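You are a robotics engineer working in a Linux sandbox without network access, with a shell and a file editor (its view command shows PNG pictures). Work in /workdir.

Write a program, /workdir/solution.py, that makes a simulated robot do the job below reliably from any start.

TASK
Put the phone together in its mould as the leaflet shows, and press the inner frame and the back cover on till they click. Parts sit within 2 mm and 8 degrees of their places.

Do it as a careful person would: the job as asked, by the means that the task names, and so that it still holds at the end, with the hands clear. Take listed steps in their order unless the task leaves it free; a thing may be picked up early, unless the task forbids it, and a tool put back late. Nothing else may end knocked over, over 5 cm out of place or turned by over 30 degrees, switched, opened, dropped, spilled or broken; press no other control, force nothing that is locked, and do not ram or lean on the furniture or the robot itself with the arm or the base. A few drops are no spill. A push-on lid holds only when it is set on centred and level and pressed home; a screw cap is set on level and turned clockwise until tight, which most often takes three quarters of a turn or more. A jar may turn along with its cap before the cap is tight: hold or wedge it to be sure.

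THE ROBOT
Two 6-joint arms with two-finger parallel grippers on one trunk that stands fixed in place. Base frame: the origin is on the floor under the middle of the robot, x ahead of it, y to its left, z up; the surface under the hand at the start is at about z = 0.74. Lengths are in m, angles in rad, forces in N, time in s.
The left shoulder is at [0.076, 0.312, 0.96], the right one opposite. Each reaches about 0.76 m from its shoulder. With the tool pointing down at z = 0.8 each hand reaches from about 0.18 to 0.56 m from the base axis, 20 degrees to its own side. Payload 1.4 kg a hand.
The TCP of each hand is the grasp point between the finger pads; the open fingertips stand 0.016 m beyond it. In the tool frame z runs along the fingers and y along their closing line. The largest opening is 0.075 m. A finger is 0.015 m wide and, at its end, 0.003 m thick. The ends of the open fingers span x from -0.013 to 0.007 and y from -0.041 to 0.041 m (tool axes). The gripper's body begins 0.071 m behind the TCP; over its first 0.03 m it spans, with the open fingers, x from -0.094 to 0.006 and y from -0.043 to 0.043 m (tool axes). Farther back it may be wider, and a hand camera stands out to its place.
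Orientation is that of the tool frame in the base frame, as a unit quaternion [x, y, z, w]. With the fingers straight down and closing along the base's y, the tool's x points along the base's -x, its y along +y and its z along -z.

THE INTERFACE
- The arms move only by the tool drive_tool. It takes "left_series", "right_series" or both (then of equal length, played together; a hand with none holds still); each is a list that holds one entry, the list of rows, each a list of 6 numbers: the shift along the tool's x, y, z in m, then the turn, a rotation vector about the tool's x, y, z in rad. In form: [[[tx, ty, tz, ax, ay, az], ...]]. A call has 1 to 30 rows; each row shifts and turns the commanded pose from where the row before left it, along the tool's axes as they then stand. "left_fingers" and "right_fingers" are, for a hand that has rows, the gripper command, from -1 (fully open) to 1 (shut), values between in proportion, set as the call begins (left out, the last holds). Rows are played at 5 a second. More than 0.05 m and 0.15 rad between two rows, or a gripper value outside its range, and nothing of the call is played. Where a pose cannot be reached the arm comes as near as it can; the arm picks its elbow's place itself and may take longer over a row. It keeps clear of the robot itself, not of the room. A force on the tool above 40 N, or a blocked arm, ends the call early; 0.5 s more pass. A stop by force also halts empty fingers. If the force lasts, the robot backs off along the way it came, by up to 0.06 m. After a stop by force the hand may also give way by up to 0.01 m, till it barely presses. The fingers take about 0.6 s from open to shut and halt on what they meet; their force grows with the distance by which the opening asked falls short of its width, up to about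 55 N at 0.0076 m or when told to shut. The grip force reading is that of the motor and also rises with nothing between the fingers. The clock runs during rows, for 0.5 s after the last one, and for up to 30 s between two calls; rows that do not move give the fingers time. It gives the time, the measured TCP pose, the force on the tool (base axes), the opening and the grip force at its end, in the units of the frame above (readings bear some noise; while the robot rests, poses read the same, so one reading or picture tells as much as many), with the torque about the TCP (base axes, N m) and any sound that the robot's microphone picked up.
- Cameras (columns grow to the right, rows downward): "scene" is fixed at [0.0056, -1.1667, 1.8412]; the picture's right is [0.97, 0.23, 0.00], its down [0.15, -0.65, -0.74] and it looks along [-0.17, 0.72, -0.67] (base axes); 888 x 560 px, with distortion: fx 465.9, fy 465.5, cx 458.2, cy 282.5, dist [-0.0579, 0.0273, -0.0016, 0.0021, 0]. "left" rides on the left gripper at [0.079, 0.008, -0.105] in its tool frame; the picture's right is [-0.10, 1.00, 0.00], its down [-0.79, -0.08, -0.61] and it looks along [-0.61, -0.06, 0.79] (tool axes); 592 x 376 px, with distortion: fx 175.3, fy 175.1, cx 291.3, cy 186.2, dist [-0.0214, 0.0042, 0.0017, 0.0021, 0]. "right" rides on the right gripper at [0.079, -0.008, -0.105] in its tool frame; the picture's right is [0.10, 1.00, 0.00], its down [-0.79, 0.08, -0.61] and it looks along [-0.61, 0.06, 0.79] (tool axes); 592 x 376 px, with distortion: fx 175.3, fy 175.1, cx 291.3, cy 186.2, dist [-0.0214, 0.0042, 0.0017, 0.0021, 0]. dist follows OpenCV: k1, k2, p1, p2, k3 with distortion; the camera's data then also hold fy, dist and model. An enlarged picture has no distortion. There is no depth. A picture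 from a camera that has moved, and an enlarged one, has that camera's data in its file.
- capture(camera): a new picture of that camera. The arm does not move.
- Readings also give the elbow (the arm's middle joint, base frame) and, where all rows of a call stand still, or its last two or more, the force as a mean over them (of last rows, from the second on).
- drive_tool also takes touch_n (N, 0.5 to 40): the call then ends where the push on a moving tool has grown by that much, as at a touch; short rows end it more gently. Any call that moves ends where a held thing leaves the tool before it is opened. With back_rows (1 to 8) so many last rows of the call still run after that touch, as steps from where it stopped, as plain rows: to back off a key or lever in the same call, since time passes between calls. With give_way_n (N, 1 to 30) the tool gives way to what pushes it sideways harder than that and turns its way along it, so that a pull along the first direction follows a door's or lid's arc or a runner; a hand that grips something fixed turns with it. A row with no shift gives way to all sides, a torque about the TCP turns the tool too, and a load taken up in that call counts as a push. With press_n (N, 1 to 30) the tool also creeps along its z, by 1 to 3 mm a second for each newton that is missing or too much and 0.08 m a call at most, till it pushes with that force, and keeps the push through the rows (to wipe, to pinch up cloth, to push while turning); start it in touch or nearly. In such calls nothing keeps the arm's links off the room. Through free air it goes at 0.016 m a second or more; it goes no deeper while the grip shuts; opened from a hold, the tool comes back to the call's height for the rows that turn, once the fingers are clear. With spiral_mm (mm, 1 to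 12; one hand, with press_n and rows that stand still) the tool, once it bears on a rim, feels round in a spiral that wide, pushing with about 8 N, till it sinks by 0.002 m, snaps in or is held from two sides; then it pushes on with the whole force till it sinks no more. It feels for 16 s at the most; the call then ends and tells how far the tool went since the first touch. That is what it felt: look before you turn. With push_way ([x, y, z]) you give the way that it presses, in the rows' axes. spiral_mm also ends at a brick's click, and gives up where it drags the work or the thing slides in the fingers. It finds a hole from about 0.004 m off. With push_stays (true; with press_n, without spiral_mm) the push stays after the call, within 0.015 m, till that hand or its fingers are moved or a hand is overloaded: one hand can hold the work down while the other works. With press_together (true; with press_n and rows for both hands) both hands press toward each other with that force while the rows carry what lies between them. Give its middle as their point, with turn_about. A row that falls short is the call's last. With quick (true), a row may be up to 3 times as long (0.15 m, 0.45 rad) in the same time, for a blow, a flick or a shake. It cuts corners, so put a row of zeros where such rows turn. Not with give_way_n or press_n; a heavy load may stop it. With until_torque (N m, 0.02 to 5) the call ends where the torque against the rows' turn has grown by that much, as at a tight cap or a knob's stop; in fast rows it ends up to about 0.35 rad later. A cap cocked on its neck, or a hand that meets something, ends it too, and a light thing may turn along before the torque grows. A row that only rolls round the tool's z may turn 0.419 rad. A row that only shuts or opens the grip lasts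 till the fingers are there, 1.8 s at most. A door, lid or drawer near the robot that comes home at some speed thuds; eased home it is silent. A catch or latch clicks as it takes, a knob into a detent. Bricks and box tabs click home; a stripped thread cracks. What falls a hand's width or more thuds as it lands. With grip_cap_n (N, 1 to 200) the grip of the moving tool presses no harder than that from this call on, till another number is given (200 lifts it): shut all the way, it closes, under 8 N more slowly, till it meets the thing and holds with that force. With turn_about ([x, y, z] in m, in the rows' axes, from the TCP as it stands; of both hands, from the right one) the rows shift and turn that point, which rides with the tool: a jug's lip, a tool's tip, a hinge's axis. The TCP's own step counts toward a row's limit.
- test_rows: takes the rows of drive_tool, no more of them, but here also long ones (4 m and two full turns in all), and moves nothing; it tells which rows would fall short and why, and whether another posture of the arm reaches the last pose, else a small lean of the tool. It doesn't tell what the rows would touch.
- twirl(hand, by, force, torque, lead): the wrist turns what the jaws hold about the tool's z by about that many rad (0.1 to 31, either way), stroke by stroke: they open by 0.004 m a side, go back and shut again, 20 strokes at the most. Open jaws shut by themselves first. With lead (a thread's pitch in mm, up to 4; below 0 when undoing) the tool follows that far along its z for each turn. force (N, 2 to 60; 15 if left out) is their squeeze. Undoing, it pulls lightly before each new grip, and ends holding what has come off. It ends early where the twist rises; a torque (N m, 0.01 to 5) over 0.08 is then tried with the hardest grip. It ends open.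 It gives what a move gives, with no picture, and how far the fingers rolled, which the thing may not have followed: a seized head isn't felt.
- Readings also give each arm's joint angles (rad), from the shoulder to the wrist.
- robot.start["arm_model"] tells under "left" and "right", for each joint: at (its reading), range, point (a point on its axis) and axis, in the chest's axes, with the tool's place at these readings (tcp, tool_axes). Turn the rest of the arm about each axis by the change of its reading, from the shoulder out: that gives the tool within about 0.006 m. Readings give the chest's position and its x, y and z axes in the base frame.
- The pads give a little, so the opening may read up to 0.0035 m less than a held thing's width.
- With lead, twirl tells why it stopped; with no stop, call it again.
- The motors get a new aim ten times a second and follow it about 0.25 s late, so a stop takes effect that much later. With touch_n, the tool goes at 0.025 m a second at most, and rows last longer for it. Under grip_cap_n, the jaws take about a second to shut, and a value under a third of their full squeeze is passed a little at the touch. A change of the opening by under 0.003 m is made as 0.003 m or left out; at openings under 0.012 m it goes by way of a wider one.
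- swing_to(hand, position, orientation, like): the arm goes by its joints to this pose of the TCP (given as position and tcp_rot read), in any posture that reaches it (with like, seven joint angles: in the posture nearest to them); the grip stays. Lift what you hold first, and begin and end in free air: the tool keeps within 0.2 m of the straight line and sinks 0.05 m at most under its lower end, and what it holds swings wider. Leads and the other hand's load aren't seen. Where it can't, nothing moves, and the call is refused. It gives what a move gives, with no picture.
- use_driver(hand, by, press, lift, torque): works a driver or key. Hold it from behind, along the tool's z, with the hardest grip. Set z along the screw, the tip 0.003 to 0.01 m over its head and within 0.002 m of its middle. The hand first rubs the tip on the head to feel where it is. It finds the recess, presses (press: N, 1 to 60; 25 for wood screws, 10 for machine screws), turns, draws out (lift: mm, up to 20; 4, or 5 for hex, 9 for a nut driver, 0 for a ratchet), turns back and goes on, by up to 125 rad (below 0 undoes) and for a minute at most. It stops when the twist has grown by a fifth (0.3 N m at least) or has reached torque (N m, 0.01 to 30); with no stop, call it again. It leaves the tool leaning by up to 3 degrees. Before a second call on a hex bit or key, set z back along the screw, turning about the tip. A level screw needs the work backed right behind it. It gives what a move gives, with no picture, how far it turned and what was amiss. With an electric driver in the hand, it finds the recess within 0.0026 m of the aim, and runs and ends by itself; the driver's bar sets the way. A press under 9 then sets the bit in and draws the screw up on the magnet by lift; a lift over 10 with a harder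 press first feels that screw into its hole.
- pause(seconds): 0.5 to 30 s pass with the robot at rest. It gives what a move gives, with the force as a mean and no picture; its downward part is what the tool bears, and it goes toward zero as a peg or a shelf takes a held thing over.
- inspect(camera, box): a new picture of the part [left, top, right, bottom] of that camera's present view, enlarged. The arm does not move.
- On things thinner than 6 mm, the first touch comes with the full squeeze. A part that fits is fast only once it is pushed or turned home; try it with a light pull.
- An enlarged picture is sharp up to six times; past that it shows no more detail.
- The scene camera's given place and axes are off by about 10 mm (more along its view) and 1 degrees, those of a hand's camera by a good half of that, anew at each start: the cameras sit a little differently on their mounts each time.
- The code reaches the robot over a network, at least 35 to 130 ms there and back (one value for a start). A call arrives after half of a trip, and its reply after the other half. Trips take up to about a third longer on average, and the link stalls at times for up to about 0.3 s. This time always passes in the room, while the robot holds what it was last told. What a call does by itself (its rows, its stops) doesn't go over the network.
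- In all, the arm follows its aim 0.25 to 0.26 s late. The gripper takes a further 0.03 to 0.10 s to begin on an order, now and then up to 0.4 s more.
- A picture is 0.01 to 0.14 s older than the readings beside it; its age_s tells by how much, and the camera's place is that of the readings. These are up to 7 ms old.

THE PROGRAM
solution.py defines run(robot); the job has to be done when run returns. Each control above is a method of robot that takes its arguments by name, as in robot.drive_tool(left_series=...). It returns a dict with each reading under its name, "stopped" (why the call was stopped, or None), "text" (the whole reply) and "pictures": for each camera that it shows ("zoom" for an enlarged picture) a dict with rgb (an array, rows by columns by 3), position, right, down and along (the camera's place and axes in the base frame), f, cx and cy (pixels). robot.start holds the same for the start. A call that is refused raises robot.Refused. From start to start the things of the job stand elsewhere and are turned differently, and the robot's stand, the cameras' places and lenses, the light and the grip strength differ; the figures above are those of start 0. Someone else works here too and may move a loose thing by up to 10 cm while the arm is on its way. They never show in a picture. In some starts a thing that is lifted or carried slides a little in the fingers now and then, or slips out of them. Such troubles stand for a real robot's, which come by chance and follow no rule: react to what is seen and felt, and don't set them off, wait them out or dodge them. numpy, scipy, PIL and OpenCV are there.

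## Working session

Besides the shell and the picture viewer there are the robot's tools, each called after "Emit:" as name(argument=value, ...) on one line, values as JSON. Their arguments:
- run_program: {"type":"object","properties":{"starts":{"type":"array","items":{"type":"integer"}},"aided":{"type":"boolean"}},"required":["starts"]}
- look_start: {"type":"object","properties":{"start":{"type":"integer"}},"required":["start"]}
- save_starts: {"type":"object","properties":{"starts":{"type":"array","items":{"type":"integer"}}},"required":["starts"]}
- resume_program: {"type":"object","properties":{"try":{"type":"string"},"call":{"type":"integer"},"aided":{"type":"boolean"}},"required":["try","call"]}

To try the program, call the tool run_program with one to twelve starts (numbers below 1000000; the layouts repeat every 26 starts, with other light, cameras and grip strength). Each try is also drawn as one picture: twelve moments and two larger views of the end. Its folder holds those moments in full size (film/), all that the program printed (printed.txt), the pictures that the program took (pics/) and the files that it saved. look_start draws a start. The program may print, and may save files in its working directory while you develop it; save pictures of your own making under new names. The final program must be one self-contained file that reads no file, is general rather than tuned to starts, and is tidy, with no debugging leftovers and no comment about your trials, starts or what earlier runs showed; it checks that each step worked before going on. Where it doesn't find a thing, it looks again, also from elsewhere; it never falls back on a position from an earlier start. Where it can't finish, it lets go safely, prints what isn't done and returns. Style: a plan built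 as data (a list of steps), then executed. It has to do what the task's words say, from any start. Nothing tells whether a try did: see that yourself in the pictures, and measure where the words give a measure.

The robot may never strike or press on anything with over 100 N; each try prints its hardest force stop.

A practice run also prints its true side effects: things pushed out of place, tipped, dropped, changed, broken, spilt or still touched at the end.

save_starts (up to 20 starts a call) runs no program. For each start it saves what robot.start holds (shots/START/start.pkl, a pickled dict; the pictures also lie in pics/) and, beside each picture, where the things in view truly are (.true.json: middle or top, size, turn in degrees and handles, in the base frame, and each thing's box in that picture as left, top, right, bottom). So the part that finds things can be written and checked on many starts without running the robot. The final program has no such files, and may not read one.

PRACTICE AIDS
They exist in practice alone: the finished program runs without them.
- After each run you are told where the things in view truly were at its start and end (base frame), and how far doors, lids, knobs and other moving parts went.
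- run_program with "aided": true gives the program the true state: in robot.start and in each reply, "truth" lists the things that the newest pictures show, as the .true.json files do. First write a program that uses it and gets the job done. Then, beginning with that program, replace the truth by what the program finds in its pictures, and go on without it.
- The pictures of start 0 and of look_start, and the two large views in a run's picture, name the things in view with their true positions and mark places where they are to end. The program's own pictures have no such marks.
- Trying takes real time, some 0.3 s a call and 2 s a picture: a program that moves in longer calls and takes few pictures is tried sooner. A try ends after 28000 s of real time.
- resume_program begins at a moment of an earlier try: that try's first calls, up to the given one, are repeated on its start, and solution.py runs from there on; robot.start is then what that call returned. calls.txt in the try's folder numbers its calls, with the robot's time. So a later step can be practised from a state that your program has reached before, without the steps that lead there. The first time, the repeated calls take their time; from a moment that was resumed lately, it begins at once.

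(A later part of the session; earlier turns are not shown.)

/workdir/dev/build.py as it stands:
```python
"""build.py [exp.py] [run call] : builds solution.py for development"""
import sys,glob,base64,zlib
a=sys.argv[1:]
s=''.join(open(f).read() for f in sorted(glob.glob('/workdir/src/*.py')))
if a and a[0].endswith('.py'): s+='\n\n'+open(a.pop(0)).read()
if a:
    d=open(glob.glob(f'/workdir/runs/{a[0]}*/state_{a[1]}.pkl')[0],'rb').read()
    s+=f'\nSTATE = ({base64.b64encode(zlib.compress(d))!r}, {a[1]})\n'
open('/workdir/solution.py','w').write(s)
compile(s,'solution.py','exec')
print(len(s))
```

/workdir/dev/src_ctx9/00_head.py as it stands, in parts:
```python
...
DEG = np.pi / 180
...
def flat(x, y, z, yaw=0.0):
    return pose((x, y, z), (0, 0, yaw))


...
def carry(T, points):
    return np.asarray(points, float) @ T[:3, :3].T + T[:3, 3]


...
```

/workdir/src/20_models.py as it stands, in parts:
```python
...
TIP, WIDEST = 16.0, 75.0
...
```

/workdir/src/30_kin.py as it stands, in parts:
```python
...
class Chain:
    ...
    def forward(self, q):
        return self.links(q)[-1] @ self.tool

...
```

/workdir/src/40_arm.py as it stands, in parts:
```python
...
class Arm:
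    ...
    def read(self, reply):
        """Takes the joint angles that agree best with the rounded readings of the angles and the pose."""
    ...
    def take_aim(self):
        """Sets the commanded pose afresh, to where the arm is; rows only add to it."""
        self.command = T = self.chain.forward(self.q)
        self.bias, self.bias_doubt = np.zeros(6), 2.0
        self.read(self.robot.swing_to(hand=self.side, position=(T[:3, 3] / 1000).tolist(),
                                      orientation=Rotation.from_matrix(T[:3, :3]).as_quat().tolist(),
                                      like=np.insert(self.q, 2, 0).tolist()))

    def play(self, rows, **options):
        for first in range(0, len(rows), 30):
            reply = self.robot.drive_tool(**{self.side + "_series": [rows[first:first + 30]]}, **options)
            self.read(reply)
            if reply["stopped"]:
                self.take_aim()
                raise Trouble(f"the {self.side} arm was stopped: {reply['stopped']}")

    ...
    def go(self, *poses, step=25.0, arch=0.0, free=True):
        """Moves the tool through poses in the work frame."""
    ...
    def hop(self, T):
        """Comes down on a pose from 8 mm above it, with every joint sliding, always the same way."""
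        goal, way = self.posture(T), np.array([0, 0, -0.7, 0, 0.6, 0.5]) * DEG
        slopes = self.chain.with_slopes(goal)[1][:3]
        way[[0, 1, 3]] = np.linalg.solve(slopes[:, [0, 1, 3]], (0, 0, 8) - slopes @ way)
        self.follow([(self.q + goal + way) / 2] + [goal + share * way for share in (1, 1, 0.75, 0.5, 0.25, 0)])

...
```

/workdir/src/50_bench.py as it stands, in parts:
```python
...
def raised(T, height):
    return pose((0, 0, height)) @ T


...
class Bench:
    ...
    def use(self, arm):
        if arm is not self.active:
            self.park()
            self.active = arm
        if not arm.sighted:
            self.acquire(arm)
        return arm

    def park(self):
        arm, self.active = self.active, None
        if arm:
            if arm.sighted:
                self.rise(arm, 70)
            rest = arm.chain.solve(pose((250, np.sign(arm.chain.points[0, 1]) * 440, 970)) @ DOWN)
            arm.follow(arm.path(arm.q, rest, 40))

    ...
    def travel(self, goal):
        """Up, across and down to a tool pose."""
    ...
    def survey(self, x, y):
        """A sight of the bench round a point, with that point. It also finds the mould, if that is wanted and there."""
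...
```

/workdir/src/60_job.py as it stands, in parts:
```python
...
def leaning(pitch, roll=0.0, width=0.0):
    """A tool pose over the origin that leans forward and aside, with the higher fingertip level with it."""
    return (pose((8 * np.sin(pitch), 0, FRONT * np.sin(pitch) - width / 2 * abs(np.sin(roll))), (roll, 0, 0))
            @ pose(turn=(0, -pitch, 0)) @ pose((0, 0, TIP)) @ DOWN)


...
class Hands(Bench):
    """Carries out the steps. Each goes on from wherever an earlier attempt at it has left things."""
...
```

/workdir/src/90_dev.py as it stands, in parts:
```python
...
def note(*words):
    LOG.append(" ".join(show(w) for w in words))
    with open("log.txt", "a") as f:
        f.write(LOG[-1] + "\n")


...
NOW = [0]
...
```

```bash
cd /workdir && grep -v AIM runs/051_start175/log.txt | cut -c1-230 | sort -s -k1,1
```

```text
  L0l t14 c16 tip [-15.2 -47.4 147.8] d [ 1.4 -0.3 -0.6] mat 1.00/345 mat 1.00/346 rul 1.00/64 
0 ((0.30 0.00 -0.00) (-0.10 0.10 -0.00) (0.00 -0.00 0.10) (0.00 0.00 0.00)) dq (-0.03 0.03 -0.04 -0.03 -0.02 -0.02) miss (-0.01 0.18 -0.30 0.07 -0.15 0.02)
0 ((0.10 0.10 -0.20) (-0.00 -0.10 0.00) (0.00 0.00 0.00) (0.00 0.00 0.00)) dq (-0.01 0.03 -0.02 -0.01 0.00 -0.00) miss (-0.02 -0.29 0.54 -0.26 0.15 0.15)
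0 ((1.00 0.70 0.50) (0.00 0.00 0.00) (0.00 -0.00 0.10) (0.00 0.00 0.00)) dq (-0.12 -0.06 0.01 -0.03 0.03 -0.01) miss (0.24 -0.54 1.23 -0.84 0.13 0.21)
0 ((-0.00 -0.10 0.10) (-0.00 -0.10 0.00) (0.10 0.00 0.00) (0.10 -0.10 0.10)) dq (-0.01 -0.01 -0.00 -0.01 -0.06 -0.05) miss (0.03 -0.33 0.50 -0.06 0.25 0.02)
0 ((-0.10 0.00 -0.10) (0.00 0.00 0.00) (0.00 0.00 0.00) (0.00 0.00 0.00)) dq (0.01 -0.03 0.07 -0.04 -0.00 0.01) miss (0.01 -0.11 0.43 -0.33 -0.11 -0.03)
0 ((0.00 -0.10 0.20) (0.10 0.00 0.00) (0.10 -0.00 0.00) (0.10 0.00 0.10)) dq (0.01 -0.02 -0.01 0.01 -0.00 0.00) miss (0.00 -0.20 0.14 -0.18 0.05 -0.11)
0 ((0.10 0.00 0.20) (0.10 -0.10 0.10) (0.00 0.00 0.00) (0.00 -0.00 0.10)) dq (-0.01 -0.02 -0.01 0.01 0.00 -0.00) miss (0.05 0.07 0.40 -0.17 0.06 0.15)
0 ((-0.50 -0.30 -0.30) (0.10 -0.10 0.10) (-0.00 -0.10 0.00) (0.00 0.00 0.00)) dq (0.05 0.03 0.01 0.01 -0.04 -0.02) miss (-0.11 -0.36 0.72 -0.36 0.08 -0.10)
0 ((-0.50 -0.60 -0.40) (-0.00 0.00 -0.10) (0.00 0.00 0.00) (0.10 -0.10 0.10)) dq (0.08 0.02 0.05 -0.08 -0.02 -0.02) miss (-0.07 -0.06 0.09 0.24 0.08 0.11)
0 ((-0.10 -0.00 -0.10) (0.00 0.00 0.00) (0.00 0.00 0.00) (-0.10 0.10 -0.00)) dq (0.01 0.01 0.01 0.00 -0.00 0.00) miss (-0.02 -0.02 0.26 -0.25 -0.04 -0.04)
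0 ((-0.00 -0.10 -0.10) (0.10 -0.10 0.00) (0.00 0.00 0.00) (0.00 0.00 0.00)) dq (-0.01 0.04 -0.06 0.03 -0.07 -0.04) miss (0.06 -0.07 -0.10 -0.01 0.16 0.18)
0 ((-0.20 0.00 -0.30) (0.00 0.00 0.00) (0.00 0.00 0.00) (0.00 0.00 0.00)) dq (-0.00 0.03 0.01 0.00 -0.03 0.00) miss (-0.07 -0.04 0.02 -0.14 0.08 0.09)
1 ((0.90 0.20 -0.50) (0.00 0.00 0.00) (-0.00 0.00 0.10) (0.00 -0.00 0.10)) dq (-0.08 0.06 0.02 -0.20 -0.00 -0.11) miss (0.11 -0.23 0.22 0.23 0.06 0.09)
1 ((-0.10 -0.10 -0.30) (0.00 0.00 0.00) (0.00 0.00 0.00) (0.10 0.00 0.00)) dq (0.00 0.04 -0.03 0.00 -0.03 -0.05) miss (0.04 -0.23 -0.15 0.01 0.22 0.20)
1 ((0.10 -0.30 0.20) (0.00 0.10 -0.00) (0.00 0.00 0.00) (0.00 0.00 0.00)) dq (-0.01 -0.02 -0.01 -0.03 -0.07 -0.00) miss (-0.07 -0.00 -0.01 -0.23 -0.07 -0.29)
1 ((0.40 0.70 -0.20) (-0.10 -0.00 -0.00) (0.00 0.00 0.00) (-0.00 0.00 -0.10)) dq (-0.10 0.02 0.00 0.02 -0.06 0.01) miss (0.08 -0.34 0.12 -0.16 0.05 -0.13)
1 ((-0.20 -0.00 -0.30) (-0.10 0.10 -0.00) (0.00 0.00 0.00) (-0.10 0.10 -0.00)) dq (-0.01 0.03 0.00 0.00 -0.10 -0.05) miss (-0.02 -0.16 0.23 -0.28 0.04 0.19)
1 ((0.00 0.30 -0.40) (0.00 0.00 0.00) (0.00 0.00 0.00) (0.00 0.00 0.00)) dq (-0.05 0.05 -0.00 0.01 -0.10 -0.02) miss (0.04 0.07 0.12 0.02 0.18 0.04)
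1 ((-0.10 -0.30 0.20) (0.00 0.00 0.00) (0.00 0.00 0.00) (0.00 0.00 0.00)) dq (0.02 -0.04 0.05 -0.05 -0.03 -0.04) miss (-0.06 0.05 -0.29 0.03 0.07 0.03)
1 ((-0.30 -0.30 -0.30) (0.10 0.00 0.10) (-0.10 0.10 0.10) (0.00 0.00 0.00)) dq (0.06 0.02 0.05 -0.05 0.04 0.06) miss (-0.05 -0.07 -0.06 -0.05 -0.15 0.06)
1 ((-0.10 -0.10 -0.20) (-0.00 -0.10 0.00) (0.10 0.00 0.10) (0.00 0.00 0.00)) dq (-0.01 0.03 -0.03 0.01 -0.07 -0.01) miss (0.09 -0.09 0.56 -0.27 -0.06 -0.03)
1 ((0.00 -0.40 0.30) (0.10 0.00 0.10) (0.00 -0.00 -0.00) (-0.00 -0.10 0.10)) dq (0.03 -0.02 -0.02 -0.02 0.03 0.01) miss (-0.07 0.25 -0.17 0.35 0.04 -0.11)
1 ((0.00 -0.20 0.20) (0.10 -0.10 0.10) (-0.00 -0.10 0.00) (0.00 -0.00 0.10)) dq (-0.01 -0.01 -0.02 -0.01 -0.07 -0.01) miss (0.04 -0.07 0.36 0.02 0.04 -0.15)
1 ((-0.20 -0.30 -0.30) (0.20 -0.20 0.10) (0.00 0.00 0.00) (0.00 -0.00 0.10)) dq (0.05 0.05 -0.03 -0.00 0.02 -0.03) miss (-0.15 0.17 -0.16 0.36 -0.17 -0.02)
2 ((0.10 -0.20 0.20) (0.10 -0.40 0.00) (0.00 0.00 0.00) (-0.00 0.00 -0.10)) dq (0.01 -0.01 -0.02 -0.01 -0.00 0.00) miss (0.02 -0.35 -0.56 0.77 -0.05 -0.03)
2 ((0.10 -0.10 0.20) (0.10 -0.20 0.20) (0.10 0.00 0.10) (-0.00 -0.10 0.10)) dq (0.00 -0.01 -0.01 -0.00 0.00 -0.00) miss (-0.09 0.07 0.34 -0.32 -0.06 -0.13)
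2 ((0.10 -0.20 0.10) (0.00 0.10 0.10) (0.20 -0.20 0.10) (0.10 -0.10 0.10)) dq (0.01 -0.02 0.02 -0.06 -0.00 -0.00) miss (0.04 -0.14 0.51 -0.35 -0.05 -0.01)
2 ((0.20 0.00 0.20) (-0.00 -0.10 0.00) (0.20 -0.10 0.10) (0.10 -0.10 0.10)) dq (-0.01 -0.01 -0.01 -0.00 0.00 -0.01) miss (0.04 -0.35 0.23 0.03 0.05 -0.02)
2 ((-0.00 -0.20 0.00) (0.20 -0.20 0.20) (0.10 -0.20 0.30) (0.10 -0.10 0.10)) dq (0.01 0.01 -0.01 -0.01 -0.00 0.01) miss (-0.05 0.09 -0.19 0.11 0.04 -0.00)
2 ((-0.20 0.10 -0.30) (-0.00 0.00 -0.10) (0.00 0.10 -0.00) (0.00 0.00 0.00)) dq (-0.00 0.02 0.02 0.02 -0.03 0.00) miss (0.11 0.02 -0.17 -0.13 0.09 0.10)
2 ((0.40 0.60 -0.40) (-0.10 -0.00 -0.00) (0.00 0.10 -0.00) (0.00 0.00 0.00)) dq (-0.08 0.01 0.07 -0.06 0.00 -0.03) miss (0.09 0.09 0.24 -0.24 -0.06 -0.10)
2 ((-0.30 -0.30 -0.10) (0.00 -0.00 0.10) (0.00 0.00 0.00) (0.10 0.00 0.00)) dq (0.04 0.01 -0.00 -0.01 -0.01 0.02) miss (-0.07 0.28 -0.36 0.28 -0.03 -0.17)
2 ((-0.40 -0.30 -0.30) (-0.00 -0.10 0.00) (0.10 -0.10 0.10) (0.10 0.00 0.10)) dq (0.07 0.05 -0.02 0.00 0.05 -0.03) miss (-0.14 -0.29 0.43 -0.05 0.03 0.01)
2 ((0.20 -0.00 0.20) (0.00 0.00 0.00) (0.10 0.00 0.00) (0.00 -0.10 0.00)) dq (-0.02 -0.02 -0.00 -0.02 -0.02 -0.01) miss (0.00 -0.24 0.38 -0.42 -0.01 0.06)
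2 ((0.40 0.10 -0.10) (0.10 -0.10 0.10) (0.00 -0.00 0.10) (0.20 -0.10 -0.10)) dq (-0.06 0.05 -0.08 -0.00 -0.08 -0.02) miss (0.00 -0.05 -0.07 0.35 -0.15 -0.13)
2 ((0.40 0.50 -0.50) (0.10 -0.00 0.10) (0.20 0.00 0.10) (0.00 -0.00 0.10)) dq (-0.09 0.07 -0.03 0.00 -0.03 0.02) miss (0.10 -0.23 0.94 -0.57 -0.32 -0.01)
3 ((1.50 0.20 -1.90) (-0.50 0.50 -0.10) (0.80 -1.70 2.40) (0.20 0.20 0.00)) dq (-0.12 0.01 0.44 -0.72 0.03 0.03) miss (0.10 -0.14 -0.03 0.25 0.02 -0.04)
3 ((0.10 -0.60 1.20) (0.10 -0.00 -0.20) (0.70 -0.50 0.60) (-0.50 -0.20 0.20)) dq (0.00 -0.05 -0.17 0.13 -0.10 0.11) miss (0.12 -0.25 0.02 0.13 0.18 -0.16)
3 ((1.50 -1.20 0.50) (-0.20 -0.20 -0.30) (0.20 0.20 0.00) (-0.10 -0.10 -0.00)) dq (-0.03 -0.09 0.12 -0.48 0.00 0.14) miss (-0.00 0.48 -0.69 0.62 -0.05 -0.08)
3 ((1.00 1.20 -0.30) (-0.60 -0.90 0.30) (0.10 -0.10 0.20) (-0.10 0.10 -0.20)) dq (-0.19 0.02 0.02 -0.01 -0.09 0.02) miss (0.05 0.17 -0.37 0.13 -0.09 -0.01)
3 ((-0.40 0.40 -0.20) (-0.40 -0.20 -0.00) (0.20 0.20 0.00) (-0.20 -0.20 -0.00)) dq (-0.04 0.07 -0.12 0.22 -0.10 0.05) miss (0.06 -0.30 0.55 -0.55 0.25 0.08)
3 ((0.20 0.30 -0.20) (-0.30 -0.50 0.20) (0.10 0.20 0.10) (-0.30 -0.40 -0.00)) dq (-0.05 0.04 -0.02 0.00 -0.05 -0.08) miss (0.01 -0.29 0.12 -0.06 -0.15 0.02)
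3 ((0.90 -0.20 -1.00) (-0.50 0.50 0.80) (-0.30 0.20 -2.70) (0.30 -0.20 0.40)) dq (-0.07 -0.07 0.39 -0.57 -0.03 0.01) miss (0.13 0.11 -0.04 0.29 0.19 0.18)
3 ((-0.20 -0.40 -0.00) (-0.00 0.20 -0.30) (-0.20 -0.20 -0.00) (0.10 0.10 0.00)) dq (0.06 -0.09 0.20 -0.18 0.05 0.08) miss (-0.04 0.17 -0.25 0.55 -0.07 -0.09)
3 ((-0.20 -0.30 -0.20) (0.00 0.10 0.10) (0.10 0.10 0.00) (0.00 0.00 0.00)) dq (0.04 0.05 -0.06 0.03 0.00 0.08) miss (0.02 -0.25 0.36 -0.33 0.05 -0.10)
3 ((0.70 -1.90 3.10) (-0.50 0.40 -0.70) (0.20 0.20 -0.20) (-0.00 -0.00 -0.00)) dq (0.09 -0.04 -0.60 0.33 0.01 0.02) miss (-0.13 -0.13 0.95 -0.65 -0.07 -0.03)
3 ((-0.40 -0.50 -0.40) (0.10 0.00 0.20) (-0.10 -0.10 -0.10) (0.10 0.10 0.10)) dq (0.06 0.06 -0.02 -0.01 -0.01 0.21) miss (-0.02 -0.00 -0.06 -0.00 0.06 -0.11)
3 ((-0.20 0.00 -0.30) (-0.20 -0.20 -0.00) (0.20 0.10 0.30) (0.10 0.20 -0.30)) dq (-0.02 0.01 0.04 -0.01 -0.10 -0.00) miss (0.04 -0.19 -0.03 -0.02 0.15 0.01)
END calls 290 cpu 4.29
MOULD True [-0.13 -19.77 0.00 0.00 0.00 0.01]
acquire left [-6.86 7.02 5.81 0.39 0.31 0.32] [518.37 133.38 753.73 -0.00 -0.00 -90.15] c 10
elbow [0.78 1.10 0.87 53.14 103.82 42.81]
```

```bash
cd /workdir && cat exp/squeeze.py | head -40; cat > exp/kick.py <<'E'
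def plain_run(robot):
    h = Hands(robot)
    for arm in h.arms:
        h.active = arm
        h.park()
    arm = h.use(h.arms[1])
    h.survey(0, 0)
    T = flat(205, -60, 30, np.pi / 2) @ leaning(21 * DEG)
    h.travel(T)
    tipof = lambda: carry(arm.chain.forward(arm.q), (0, 0, TIP))
    Z = [[0] * 6]
    g = lambda w: 1 - 2 * w / 75
    V = dict(a=(14, Z, g(3), 200), b=(14, Z, 1, 200), c=(14, Z, 1, 6), d=(14, Z, 1, 15), e=(14, Z, 1, 2), f=(30, Z, g(18), 6), g=(30, Z, g(18), 200),
             h=(30, [[0, 0, 0, 0, 0, 1e-4]], 1, 6))
    for k in range(80):
        if k % 8 == 0:
            arm.go(raised(T, 8), step=7); arm.take_aim(); arm.hop(raised(T, 4)); arm.hop(T)
        name = "abcdefgh"[k % 8]
        w, rows, f, cap = V[name]
        arm.play(Z, left_fingers=g(w), grip_cap_n=200)
        arm.hop(T)
        arm.play(Z)
        a, t = tipof(), NOW[0]
        arm.play(rows, left_fingers=f, grip_cap_n=cap)
        s = [name, str((tipof() - a).round(1)), arm.opening, "t", NOW[0] - t]
        for j in range(2 if name == "h" else 1):
            a = tipof()
            arm.read(robot.pause(seconds=0.5))
            s += [str((tipof() - a).round(1)), arm.opening]
        note(*s)
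E
python3 dev/build.py exp/kick.py
```

```text
def EXPERIMENT(self):
    for name in ("small camera", "selfie camera"):
      part = all_parts()[name]
      grip = self.choose_grip(part)
      arm, tips = self.use(grip.arm), inv(grip.tool) @ grip.spot
      self.travel(at_transit(self.lying(part) @ grip.tool))
      arm.take_aim()
      arm.fingers(grip.width + 10)
      self.look(target=part, reach=5)
      for rep, dz, mode in itertools.product(range(3), (0, 0.9), ("fast", "cap25", "cap6")):
        spot = grip.spot @ pose((0, 0, dz))
        self.home_in(lambda: (self.lying(part) @ spot, tips), area(-3, 3, -grip.width / 2, grip.width / 2, 0, 2),
                     (1.1 + grip.width / 50, 0.8 + grip.width / 100, 0.5), lambda: self.look(target=part))
        T = self.lying(part)
        tool = arm.tool
        def rel():
            return twist(inv(grip.spot) @ inv(T) @ tool @ inv(arm.tool) @ self.poses[part] @ grip.spot)
        at = twist(inv(T @ grip.spot) @ arm.tool @ tips)
        if mode == "fast":
            arm.play([[0] * 6], **{arm.side + "_fingers": 1 - 2 * (grip.width - 3.5) / WIDEST}, grip_cap_n=200)
        else:
            arm.play([[0] * 6], **{arm.side + "_fingers": 1}, grip_cap_n=int(mode[3:]))
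        op = arm.opening
        self.suppose(part, T, 1.5, 0.05, 0.01, 0.04)
        self.look(target=part)
        k = len(LOOKS) - 1
        closed, moved = rel(), twist(inv(T @ grip.spot) @ arm.tool @ tips) - at
        arm.fingers(grip.width + 10)
        self.suppose(part, T, 1, 0.0, 0.0, 0.04)
        self.look(target=part)
        note("RES", name, mode, "L", k, "low %.1f y %.1f yaw %.1f" % (at[2] + grip.spot[2, 3], at[1], at[5] / DEG), "opening", op, "arm moved", moved[:3].round(1), "closed", closed[:2].round(1), "opened", twist(inv(T @ grip.spot) @ self.poses[part] @ grip.spot)[:2].round(1), "at", self.poses[part][:2, 3].round(1))
      self.rise(arm, TRANSIT)
97733
```

Emit:
run_program(starts=[175], aided=true)

```text
start 175: the program ran to its end; ended at 680 s after 467 calls; force stops 0; side effects: none; picture: runs/052_start175/film.png
truly, at the start (base frame, m): green logic board middle [0.438, -0.015, 0.752], turned -87.0 degrees; yellow charging board middle [0.438, 0.275, 0.752], turned -94.0 degrees; large rear camera middle [0.498, -0.005, 0.753], turned -84.0 degrees; earpiece middle [0.413, -0.07, 0.752], turned -94.0 degrees; loudspeaker middle [0.438, 0.335, 0.752], turned -84.0 degrees; slim battery middle [0.601, 0.135, 0.752], turned -87.0 degrees; dark blue inner frame middle [0.598, 0.283, 0.752], turned -90.0 degrees; orange back cover middle [0.598, -0.013, 0.752], turned -90.0 degrees
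truly, at the end (base frame, m): green logic board middle [0.438, -0.015, 0.752], turned -87.0 degrees; yellow charging board middle [0.438, 0.275, 0.752], turned -94.0 degrees; large rear camera middle [0.498, -0.005, 0.753], turned -84.0 degrees; earpiece middle [0.413, -0.07, 0.752], turned -94.0 degrees; loudspeaker middle [0.438, 0.335, 0.752], turned -84.0 degrees; slim battery middle [0.601, 0.135, 0.752], turned -87.0 degrees; dark blue inner frame middle [0.598, 0.283, 0.752], turned -90.0 degrees; orange back cover middle [0.598, -0.013, 0.752], turned -90.0 degrees; stripped phone chassis middle [0.493, 0.135, 0.755], turned -90.0 degrees; aluminium phone mould middle [0.493, 0.135, 0.753], turned -90.0 degrees; blue parts mat middle [0.513, 0.135, 0.745], turned -90.0 degrees; phone leaflet middle [0.792, 0.083, 0.873], turned -82.0 degrees
```

```bash
cd /workdir && grep -v AIM runs/052_start175/log.txt | cut -c1-230 | sort -s -k1,1
```

```text
  L0l t15 c16 tip [-14.3 -46.9 149.5] d [ 2.3 -0.4 -0.8] mat 1.00/344 mat 1.00/346 rul 1.00/63 
END calls 467 cpu 5.36
MOULD True [-0.08 -19.72 0.00 0.00 0.00 -0.01]
a [-0.2  0.2 -0.1] 2.50 t 0.80 [0. 0. 0.] 2.50
a [-0.1 -0.  -0. ] 2.00 t 0.80 [-0.   0.  -0.1] 2.00
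a [-0.3 -0.3  3.2] 2.00 t 1.00 [ 0.1 -0.   0. ] 2.00
a [ 1.1 -1.6 -0.3] 2.00 t 1.00 [0.3 0.1 0.3] 2.00
a [-0.6 -0.1 -0. ] 2.00 t 1.00 [ 0.  -0.   0.1] 2.00
a [-0.3  0.3 -0.2] 2.00 t 1.00 [ 0.  -0.   0.1] 2.00
a [-0.1 -0.2  0. ] 2.00 t 1.00 [0. 0. 0.] 2.00
a [ 0.7 -1.   0.2] 2.00 t 1.00 [0. 0. 0.] 2.00
a [-0.2 -0.4 -0.3] 2.00 t 0.90 [0.1 0.  0.4] 2.00
a [0.2 0.1 0.4] 2.00 t 0.80 [-0.1  0.  -0.2] 2.00
acquire left [-6.83 7.05 5.79 0.40 0.30 0.33] [518.49 133.22 753.75 -0.00 -0.00 -90.09] c 10
b [ 0.2  0.1 -0. ] 0.00 t 1.00 [-0.1  0.1 -0. ] 0.00
b [0. 0. 0.] 0.00 t 1.00 [0. 0. 0.] 0.00
b [ 0.1  0.6 -2.2] 0.00 t 1.00 [ 0.   0.1 -0.1] 0.00
b [-0. -0. -0.] 0.00 t 1.00 [ 0.  -0.1  0.1] 0.00
b [ 0.  -0.1  0. ] 0.00 t 0.90 [ 0.  -0.   0.1] 0.00
b [-0.4  0.4 -0.1] 0.00 t 1.00 [0. 0. 0.] 0.00
b [-0.4 -0.8  0.2] 0.00 t 1.20 [ 0. -0. -0.] 0.00
b [0.2 0.2 0. ] 0.00 t 0.80 [0. 0. 0.] 0.00
b [-0.  -0.1  0.1] 0.00 t 1.20 [0.1 0.  0. ] 0.00
b [-0.4 -0.3  0. ] 0.00 t 1.00 [ 0.1 -0.1  0.1] 0.00
c [-0.1 -0.1 -0. ] 0.00 t 1.20 [0.1 0.  0.1] 0.00
c [ 1.4 -0.9  1.5] 0.00 t 1.20 [ 0.1 -0.1  0.2] 0.00
c [-0.1 -0.  -0. ] 0.00 t 1.10 [-0.   0.1 -0.1] 0.00
c [-0.  -0.8  0.2] 0.00 t 1.20 [0.4 0.3 0.3] 0.00
c [-0.7  0.4 -1.5] 0.00 t 1.20 [0.3 0.2 0. ] 0.00
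c [ 0.1 -0.2 -0.1] 0.00 t 1.10 [0. 0. 0.] 0.00
c [-1.2 -1.3 -0.4] 0.00 t 1.20 [1.  1.  0.6] 0.00
c [ 0.5 -0.4  1.6] 0.00 t 1.20 [-0.2 -0.  -0.4] 0.00
c [-1.   0.5 -1.3] 0.00 t 1.40 [-0.1  0.1 -0. ] 0.00
c [ 0.7 -0.4 -0.1] 0.00 t 1.40 [0. 0. 0.] 0.00
d [-0.2 -0.2 -0. ] 0.00 t 1.20 [0. 0. 0.] 0.00
d [-1.2  0.  -2.6] 0.00 t 1.20 [ 0.1 -0.2  0.1] 0.00
d [ 0.8 -1.1  1.6] 0.00 t 1.20 [-0.   0.  -0.1] 0.00
d [ 0.8 -1.9  3.5] 0.00 t 1.20 [0. 0. 0.] 0.00
d [-0.2  0.  -0.1] 0.00 t 1.20 [ 0.   0.3 -0.1] 0.00
d [ 0.8 -0.4 -0.9] 0.00 t 1.80 [0.1 0.  0.1] 0.00
d [-0.  -0.1  0. ] 0.00 t 1.10 [0.1 0.  0. ] 0.00
d [ 1.5 -1.2  2.9] 0.00 t 1.50 [-0.3 -0.1 -0.4] 0.00
d [ 0.3 -1.1 -1.7] 0.00 t 1.30 [-0.   0.   0.1] 0.00
d [-0.2 -0.2  0.1] 0.00 t 1.40 [-0.  -0.1  0. ] 0.00
e [-0.2  0.2 -0.1] 0.00 t 1.20 [-0.1 -0.4  0.6] 0.00
e [-0.5 -1.1  0.4] 0.00 t 1.20 [0. 0. 0.] 0.00
e [-0.9  0.4 -2.1] 0.00 t 1.30 [-0.4 -0.4 -0.1] 0.00
e [-0.2  0.1 -0. ] 0.00 t 1.40 [-0. -0.  0.] 0.00
e [-1.5  1.3 -3.7] 0.00 t 1.60 [-0.   0.1 -0.1] 0.00
e [0.  0.  0.1] 0.00 t 1.40 [0. 0. 0.] 0.00
e [-1.5  0.3 -0.6] 0.00 t 1.30 [0.8 0.4 0.1] 0.00
e [-0.8 -0.9 -1.4] 0.00 t 1.20 [0.6 1.  0.2] 0.00
e [0.1 0.  0.1] 0.00 t 1.20 [0. 0. 0.] 0.00
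e [-0.5  0.1 -1.3] 0.00 t 1.20 [ 0.2 -0.   0. ] 0.00
f [ 0.   0.5 -1.3] 17.10 t 1.40 [0. 0. 0.] 17.10
f [ 1.4 -1.9  2.5] 17.90 t 1.20 [ 0.  -0.   0.1] 17.90
f [ 0.8  0.2 -0.6] 17.10 t 1.40 [-0.1 -0.3  0.2] 17.10
f [ 0.9 -0.9  1.9] 17.10 t 1.40 [-0.  -0.2  0.2] 17.10
f [-0.2 -2.  -1.5] 17.10 t 1.40 [0.8 0.8 0.1] 17.10
f [-1.7  1.4 -2.6] 17.10 t 1.40 [ 0.  -0.   0.1] 17.10
f [ 0.1 -0.1  0.1] 17.10 t 1.40 [ 0.   0.1 -0. ] 17.10
f [-0.1  0.4 -0.1] 17.10 t 1.40 [ 0.1 -0.1  0.1] 17.10
f [ 0.2  0.4 -0.2] 17.90 t 1.40 [-0.2 -0.6  0.3] 17.90
f [-0.  -0.2  0.2] 17.10 t 1.40 [-0.1 -0.  -0.1] 17.10
g [-0.2 -0.   0.1] 17.90 t 1.00 [0. 0. 0.] 17.90
g [0.3 0.2 0. ] 17.90 t 0.80 [0. 0. 0.] 17.90
g [-0.4 -0.5  0. ] 17.90 t 1.00 [0. 0. 0.] 17.90
g [-0.1 -0.1 -0. ] 17.90 t 1.00 [0. 0. 0.] 17.90
g [0.1 0.  0. ] 17.90 t 1.00 [ 0.1 -0.1  0. ] 17.90
g [-0.1  0.3  0.3] 17.90 t 1.00 [-0.  -0.1  0.1] 17.90
g [-0.4 -0.7 -0.5] 17.90 t 0.80 [ 0.1 -0.1  0.1] 17.90
g [0. 0. 0.] 17.90 t 1.00 [0. 0. 0.] 17.90
g [-0.1 -0.1 -0. ] 17.90 t 1.00 [0. 0. 0.] 17.90
g [ 0.1  0.1 -0. ] 17.90 t 0.90 [0.1 0.  0. ] 17.90
h [ 0.1 -0.6  0.9] 0.00 t 2.30 [ 0.   0.  -0.1] 0.00 [0. 0. 0.] 0.00
h [-0.2 -0.4  0.1] 0.00 t 2.40 [-0.   0.  -0.1] 0.00 [0. 0. 0.] 0.00
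h [ 0.8 -1.2  0.5] 0.00 t 2.50 [ 0.  -0.   0.1] 0.00 [ 0.1 -0.1  0. ] 0.00
h [ 0.8 -1.   1.6] 0.00 t 2.40 [0. 0. 0.] 0.00 [-0.1 -0.  -0.1] 0.00
h [ 0.5 -1.1  1.7] 0.00 t 2.30 [0. 0. 0.] 0.00 [0.1 0.  0. ] 0.00
h [0.1 0.2 1.9] 0.00 t 2.40 [0.1 0.  0. ] 0.00 [-0.  -0.1  0.1] 0.00
h [ 0.7 -0.4  0.8] 0.00 t 2.40 [-0.   0.  -0.1] 0.00 [ 0.   0.1 -0. ] 0.00
h [ 0.4 -1.9  2.4] 0.00 t 2.40 [0. 0. 0.] 0.00 [0. 0. 0.] 0.00
h [-0.7  0.5 -0.8] 0.00 t 2.40 [0. 0. 0.] 0.00 [ 0.1 -0.1  0.1] 0.00
h [ 0.  -0.   0.1] 0.00 t 2.40 [0. 0. 0.] 0.00 [-0.  -0.1  0. ] 0.00
```

```bash
cd /workdir && grep -h RES runs/*/log.txt | cut -c1-170 | head -40; cat > exp/kick.py <<'E'
def plain_run(robot):
    h = Hands(robot)
    for arm in h.arms:
        h.active = arm
        h.park()
    arm = h.use(h.arms[1])
    h.survey(0, 0)
    T = flat(205, -60, 30, np.pi / 2) @ leaning(21 * DEG)
    h.travel(T)
    tipof = lambda: carry(arm.chain.forward(arm.q), (0, 0, TIP))
    Z = [[0] * 6]
    g = lambda w: 1 - 2 * w / 75
    for k in range(60):
        if k % 8 == 0:
            arm.go(raised(T, 8), step=7); arm.take_aim(); arm.hop(raised(T, 4)); arm.hop(T)
        arm.play(Z, left_fingers=g(32), grip_cap_n=200)
        arm.hop(T)
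        s = ["cf"[k % 2]]
        for w, cap in ((18, 200), (14, (6, 200)[k % 2])):
            a, t = tipof(), NOW[0]
            arm.play(Z, left_fingers=g(w), grip_cap_n=cap)
            s += [str((tipof() - a).round(1)), arm.opening, "t", NOW[0] - t]
        note(*s)
E
python3 dev/build.py exp/kick.py
```

```text
  RESULT 0.79 126 [-0.19 0.23 -0.00 -0.33 0.14 -0.10]
  RESULT 0.89 178 [-0.14 -0.16 -0.00 -0.14 0.05 -0.43]
  RESULT 0.87 96 [0.56 -0.05 -0.01 -0.05 0.75 0.07]
  RESULT 0.86 126 [0.17 -0.01 0.00 -0.07 0.08 0.24]
  RESULT 0.60 50 [-0.91 -1.11 0.00 0.08 0.06 3.23]
  RESULT 0.76 64 [-0.06 -0.53 -0.00 0.04 -0.05 0.62]
  RESULT 0.97 78 [-0.28 0.04 0.00 0.09 0.01 0.23]
  RESULT 0.85 68 [-0.19 -0.12 -0.00 -0.01 -0.01 -0.39]
  RESULT 0.94 74 [0.07 -0.09 -0.00 -0.00 -0.04 -1.00]
  RESULT 0.93 93 [0.04 -0.03 -0.00 -0.01 0.01 -0.77]
  RESULT 0.81 129 [-0.20 0.11 0.00 0.24 0.19 0.37]
  RESULT 0.68 136 [-0.10 -0.28 0.01 0.26 0.20 0.02]
  RESULT 0.89 93 [0.57 -0.38 -0.00 -0.02 0.50 0.04]
  RESULT 0.91 133 [0.28 -0.35 -0.01 0.07 0.02 0.17]
  RESULT 0.87 61 [0.46 0.01 -0.00 0.06 -0.02 -0.05]
  RESULT 0.79 66 [0.25 -0.01 0.00 0.01 -0.03 2.22]
  RESULT 0.95 76 [-0.18 0.36 -0.00 -0.08 -0.00 0.37]
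  RESULT 0.54 43 [-0.21 0.05 -0.00 -0.03 0.00 0.35]
  RESULT 0.90 72 [0.16 -0.40 -0.00 -0.08 -0.15 0.51]
  RESULT 0.97 97 [0.03 -0.14 -0.00 -0.03 0.09 0.30]
  RESULT 0.72 53 [0.48 0.57 0.00 0.04 -0.01 0.12]
  RESULT 0.78 62 [0.48 -0.57 0.00 0.02 -0.01 2.76]
  RESULT 1.00 64 [-0.08 -0.12 0.00 0.13 -0.01 -0.00]
  RESULT 0.62 40 [-0.04 0.13 -0.00 -0.04 0.01 0.00]
  RESULT 0.68 71 [0.51 -0.14 0.00 -0.03 -0.21 -0.35]
  RESULT 0.89 103 [0.19 0.10 -0.01 0.05 0.14 -0.78]
  RESULT 0.86 185 [0.18 -0.27 -0.01 -0.28 0.07 0.13]
  RESULT 0.81 174 [-0.63 -0.24 -0.01 -0.56 0.69 0.12]
  RESULT 0.76 225 [0.53 0.01 0.52 -0.29 -0.14 0.07]
  RESULT 0.66 168 [1.76 0.08 -0.15 -0.27 0.99 -0.03]
  RESULT 0.74 220 [-0.18 -0.34 0.95 -0.23 -0.52 0.04]
  RESULT 0.73 185 [0.81 -0.11 0.48 -0.34 -0.10 0.03]
  RESULT 0.94 221 [-0.68 -0.18 0.28 0.13 0.10 0.11]
  RESULT 0.94 126 [-0.35 -0.21 -0.07 0.02 0.30 0.07]
RES small camera fast L 3 low 0.7 y -0.6 yaw -0.2 opening 10.00 arm moved [ 0.1  0.2 -0.1] closed [ 1.4 -0.8] opened [ 0.3 -0.1] at [200.3 -15. ]
RES small camera cap25 L 7 low 0.3 y -0.7 yaw -0.0 opening 10.00 arm moved [-0.  0.  0.] closed [ 1.3 -0.7] opened [-0.5 -0.5] at [199.8 -15.6]
RES small camera cap6 L 11 low 0.5 y -0.2 yaw 0.2 opening 10.00 arm moved [ 0.1 -0.1 -0. ] closed [-0.2 -0.2] opened [-0.1 -0.3] at [199.7 -16. ]
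RES small camera fast L 15 low 1.4 y -0.3 yaw -0.0 opening 10.00 arm moved [-0.1  0.   0. ] closed [ 1.2 -0.5] opened [-0.4 -0. ] at [199.3 -16. ]
RES small camera cap25 L 20 low 1.7 y 0.5 yaw -0.0 opening 10.00 arm moved [0.  0.  0.1] closed [0.9 0.6] opened [-0.   0.4] at [199.3 -15.6]
RES small camera cap6 L 24 low 1.4 y 0.3 yaw 0.1 opening 10.00 arm moved [ 0.1 -0.   0. ] closed [0.1 0.2] opened [0.3 0.2] at [199.6 -15.4]
97356
```

Emit:
run_program(starts=[175], aided=true)

```text
start 175: the program ran to its end; ended at 442 s after 289 calls; force stops 0; side effects: none; picture: runs/053_start175/film.png
truly, at the start (base frame, m): green logic board middle [0.438, -0.015, 0.752], turned -87.0 degrees; yellow charging board middle [0.438, 0.275, 0.752], turned -94.0 degrees; large rear camera middle [0.498, -0.005, 0.753], turned -84.0 degrees; earpiece middle [0.413, -0.07, 0.752], turned -94.0 degrees; loudspeaker middle [0.438, 0.335, 0.752], turned -84.0 degrees; slim battery middle [0.601, 0.135, 0.752], turned -87.0 degrees; dark blue inner frame middle [0.598, 0.283, 0.752], turned -90.0 degrees; orange back cover middle [0.598, -0.013, 0.752], turned -90.0 degrees
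truly, at the end (base frame, m): green logic board middle [0.438, -0.015, 0.752], turned -87.0 degrees; yellow charging board middle [0.438, 0.275, 0.752], turned -94.0 degrees; large rear camera middle [0.498, -0.005, 0.753], turned -84.0 degrees; earpiece middle [0.413, -0.07, 0.752], turned -94.0 degrees; loudspeaker middle [0.438, 0.335, 0.752], turned -84.0 degrees; slim battery middle [0.601, 0.135, 0.752], turned -87.0 degrees; dark blue inner frame middle [0.598, 0.283, 0.752], turned -90.0 degrees; orange back cover middle [0.598, -0.013, 0.752], turned -90.0 degrees; stripped phone chassis middle [0.493, 0.135, 0.755], turned -90.0 degrees; aluminium phone mould middle [0.493, 0.135, 0.753], turned -90.0 degrees; blue parts mat middle [0.513, 0.135, 0.745], turned -90.0 degrees; phone leaflet middle [0.792, 0.083, 0.873], turned -82.0 degrees
```

```bash
cd /workdir && grep -v AIM runs/053_start175/log.txt | cut -c1-230 | sort -s -k1,1
```

```text
  L0l t15 c16 tip [-16.3 -47.3 149. ] d [ 1.   0.3 -0.5] mat 1.00/347 mat 1.00/347 rul 1.00/64 
END calls 289 cpu 4.60
MOULD True [-0.13 -19.79 0.00 0.00 0.00 0.01]
acquire left [-6.82 7.05 5.81 0.40 0.29 0.33] [518.91 133.80 753.77 -0.00 -0.00 -90.03] c 10
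c [ 0.   0.2 -0.4] 18.20 t 1.10 [-0.3 -0.3 -0. ] 15.10 t 0.90
c [-0.3  0.2  1.8] 18.20 t 0.80 [ 0.1 -1.7  1.9] 15.10 t 0.80
c [-0.7  0.1 -0.3] 18.20 t 1.00 [0.2 0.4 0.1] 15.10 t 1.10
c [-0.2 -0.2 -0.1] 18.20 t 0.80 [-0.1  0.1  0.1] 14.30 t 0.80
c [0.3 0.2 0.2] 18.20 t 0.90 [-0.  -0.1  0. ] 15.10 t 1.00
c [-0.1  0.3  0.2] 18.20 t 1.00 [ 0.4 -0.9  1.2] 15.10 t 0.80
c [ 0.3 -0.1  0.3] 18.20 t 1.00 [-0.2 -0.3 -0. ] 15.10 t 0.90
c [ 0.8  0.6 -0.1] 18.20 t 1.00 [-0.2 -0.2  0.2] 14.30 t 0.90
c [-0.8 -0.2  0.1] 18.20 t 1.00 [0.8 0.1 0.3] 14.30 t 1.00
c [-0.2 -0.  -0.5] 18.20 t 1.00 [-0.1 -0.1  0. ] 14.30 t 1.00
c [0.3 0.  0.2] 18.20 t 1.00 [ 0.1 -0.7  0.6] 14.30 t 0.70
c [ 0.5 -1.1  1.9] 18.20 t 1.00 [ 0.   0.1 -0. ] 14.30 t 0.80
c [-0.4 -0.  -0.2] 18.20 t 1.00 [ 0.2  0.2 -0.1] 15.10 t 1.00
c [-0.1 -0.1  0.1] 18.20 t 1.00 [-0.1 -0.1 -0. ] 14.30 t 0.80
c [0.2 0.  0.2] 18.20 t 1.00 [-0.2 -0.2 -0. ] 15.10 t 0.90
c [0.4 0.3 0.3] 18.20 t 1.00 [-0.1 -0.2  0. ] 14.30 t 1.00
c [-0.1 -0.1 -1.4] 18.20 t 1.00 [-0.7  0.7 -0.9] 14.30 t 0.80
c [0.  0.1 2.6] 18.20 t 1.00 [ 0.6 -0.3 -1.8] 15.10 t 0.80
c [0.4 0.2 0.1] 18.20 t 0.90 [ 0.3 -0.5  1.8] 14.30 t 1.00
c [ 0.4  0.3 -0.1] 18.20 t 0.90 [ 0.1  0.1 -0. ] 14.30 t 1.00
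c [0.4 0.4 0.1] 18.20 t 1.00 [ 0.5 -0.9  1.6] 14.30 t 0.90
c [-0.7 -0.5  0.1] 18.20 t 0.90 [-0.   0.2  0. ] 15.10 t 1.00
c [0.1 0.1 0.1] 18.20 t 1.00 [-0.4 -0.1  0.1] 14.30 t 0.90
c [ 0.8 -1.   2.2] 18.20 t 1.00 [-0.1 -0.  -0. ] 14.30 t 1.00
c [ 0.1 -0.2  0.2] 18.20 t 1.00 [-0.2 -0.9  0.3] 14.30 t 0.80
c [-0.1 -0.2  0.1] 18.20 t 1.00 [0.1 0.1 0. ] 14.30 t 0.90
c [-0.5  0.2 -0.1] 18.20 t 1.00 [-0.8  0.8 -3. ] 14.30 t 0.80
c [ 0.1 -0.   0. ] 18.20 t 1.00 [-0.2 -0.2  0.1] 14.30 t 1.20
c [ 1.1 -0.1 -1.6] 18.20 t 1.00 [-1.2  1.   0.2] 14.30 t 1.20
c [ 0.1 -0.1  0.5] 18.20 t 1.00 [0.1 0.  0. ] 14.30 t 0.70
f [ 0.1  0.2 -0. ] 18.20 t 1.00 [-0.3  1.5  0.9] 14.30 t 0.70
f [-0.8 -0.3  0.2] 18.20 t 1.00 [ 0.6 -0.3 -0.3] 14.30 t 1.00
f [-0.1 -0.3  0.1] 18.20 t 0.90 [-0.1 -0.  -0. ] 14.30 t 1.00
f [ 0.3  0.2 -0.2] 18.20 t 0.90 [-0.1 -0.1  0.1] 14.30 t 1.00
f [ 0.   0.9 -0.4] 18.20 t 1.00 [-0.4 -0.6  0.1] 14.30 t 1.00
f [-0.3 -0.1 -0.3] 18.20 t 1.00 [ 0.2  0.9 -0.3] 14.30 t 0.80
f [-0.4 -0.5 -0.3] 18.20 t 1.00 [0.2 0.2 0. ] 14.30 t 1.00
f [ 0.   0.8 -0.6] 18.20 t 1.00 [-0.4  0.2  0.3] 14.30 t 1.00
f [-0.1 -0.6 -2.2] 18.20 t 0.90 [ 0.4 -0.7  2.7] 14.30 t 1.00
f [-0.3 -0.3 -0.4] 18.20 t 1.00 [-0.   0.  -0.1] 14.30 t 0.80
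f [ 0.5  0.7 -0.2] 18.20 t 1.00 [-0.1 -0.1  0.1] 14.30 t 0.90
f [ 0.8  0.5 -0.3] 18.20 t 0.90 [0.1 0.1 0. ] 14.30 t 0.80
f [-0.2 -0.9  0.3] 18.20 t 1.00 [-0.2 -0.  -0. ] 14.30 t 0.70
f [ 0.2 -0.3  0.6] 18.20 t 1.00 [-0.1 -0.  -0. ] 14.30 t 1.00
f [ 2.  -2.   3.8] 18.20 t 1.00 [ 0.1  0.2 -0.6] 14.30 t 1.00
f [-0.1 -0.4  0. ] 18.20 t 1.00 [-0.2 -0.2  0. ] 14.30 t 0.90
f [ 1.3 -1.6 -0.1] 18.20 t 1.00 [ 0.4  0.5 -0.3] 14.30 t 0.90
f [-0.3 -0.1 -0.3] 18.20 t 1.00 [ 0.3 -0.3  1.1] 14.30 t 1.00
f [-0.3 -0.1  0.1] 18.20 t 1.00 [ 0.   0.  -0.1] 14.30 t 0.80
f [0.6 0.  0.7] 18.20 t 1.00 [-0.  -0.9  1.5] 14.30 t 0.80
f [-0.3  0.7 -1.4] 18.20 t 0.80 [ 1.  -1.1  0.3] 14.30 t 0.80
f [ 0.1 -0.1 -0.1] 18.20 t 1.00 [0. 0. 0.] 14.30 t 0.80
f [ 0.6  0.7 -1. ] 18.20 t 1.00 [-0.   0.4  0.3] 14.30 t 1.00
f [ 0.5  0.4 -0.2] 18.20 t 1.20 [-0.1 -0.7  2.1] 14.30 t 1.00
f [-0.1 -0.3  0.1] 18.20 t 1.20 [-0.1 -0.1 -0. ] 14.30 t 1.00
f [ 1.3 -0.6  0. ] 18.20 t 1.00 [-0.5 -0.3  0.3] 14.30 t 0.80
f [ 0.8 -1.7  3. ] 18.20 t 1.00 [ 0.1  0.4 -0.4] 14.30 t 0.80
f [ 1.3 -0.3  2. ] 18.20 t 0.90 [-0.  -0.1  0.1] 14.30 t 1.00
f [0.1 0.5 0.3] 18.20 t 1.00 [-0.3 -0.7  0.1] 14.30 t 1.00
f [-1.2 -0.9 -0.8] 18.20 t 1.00 [ 0.1 -0.   0. ] 14.30 t 1.00
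```

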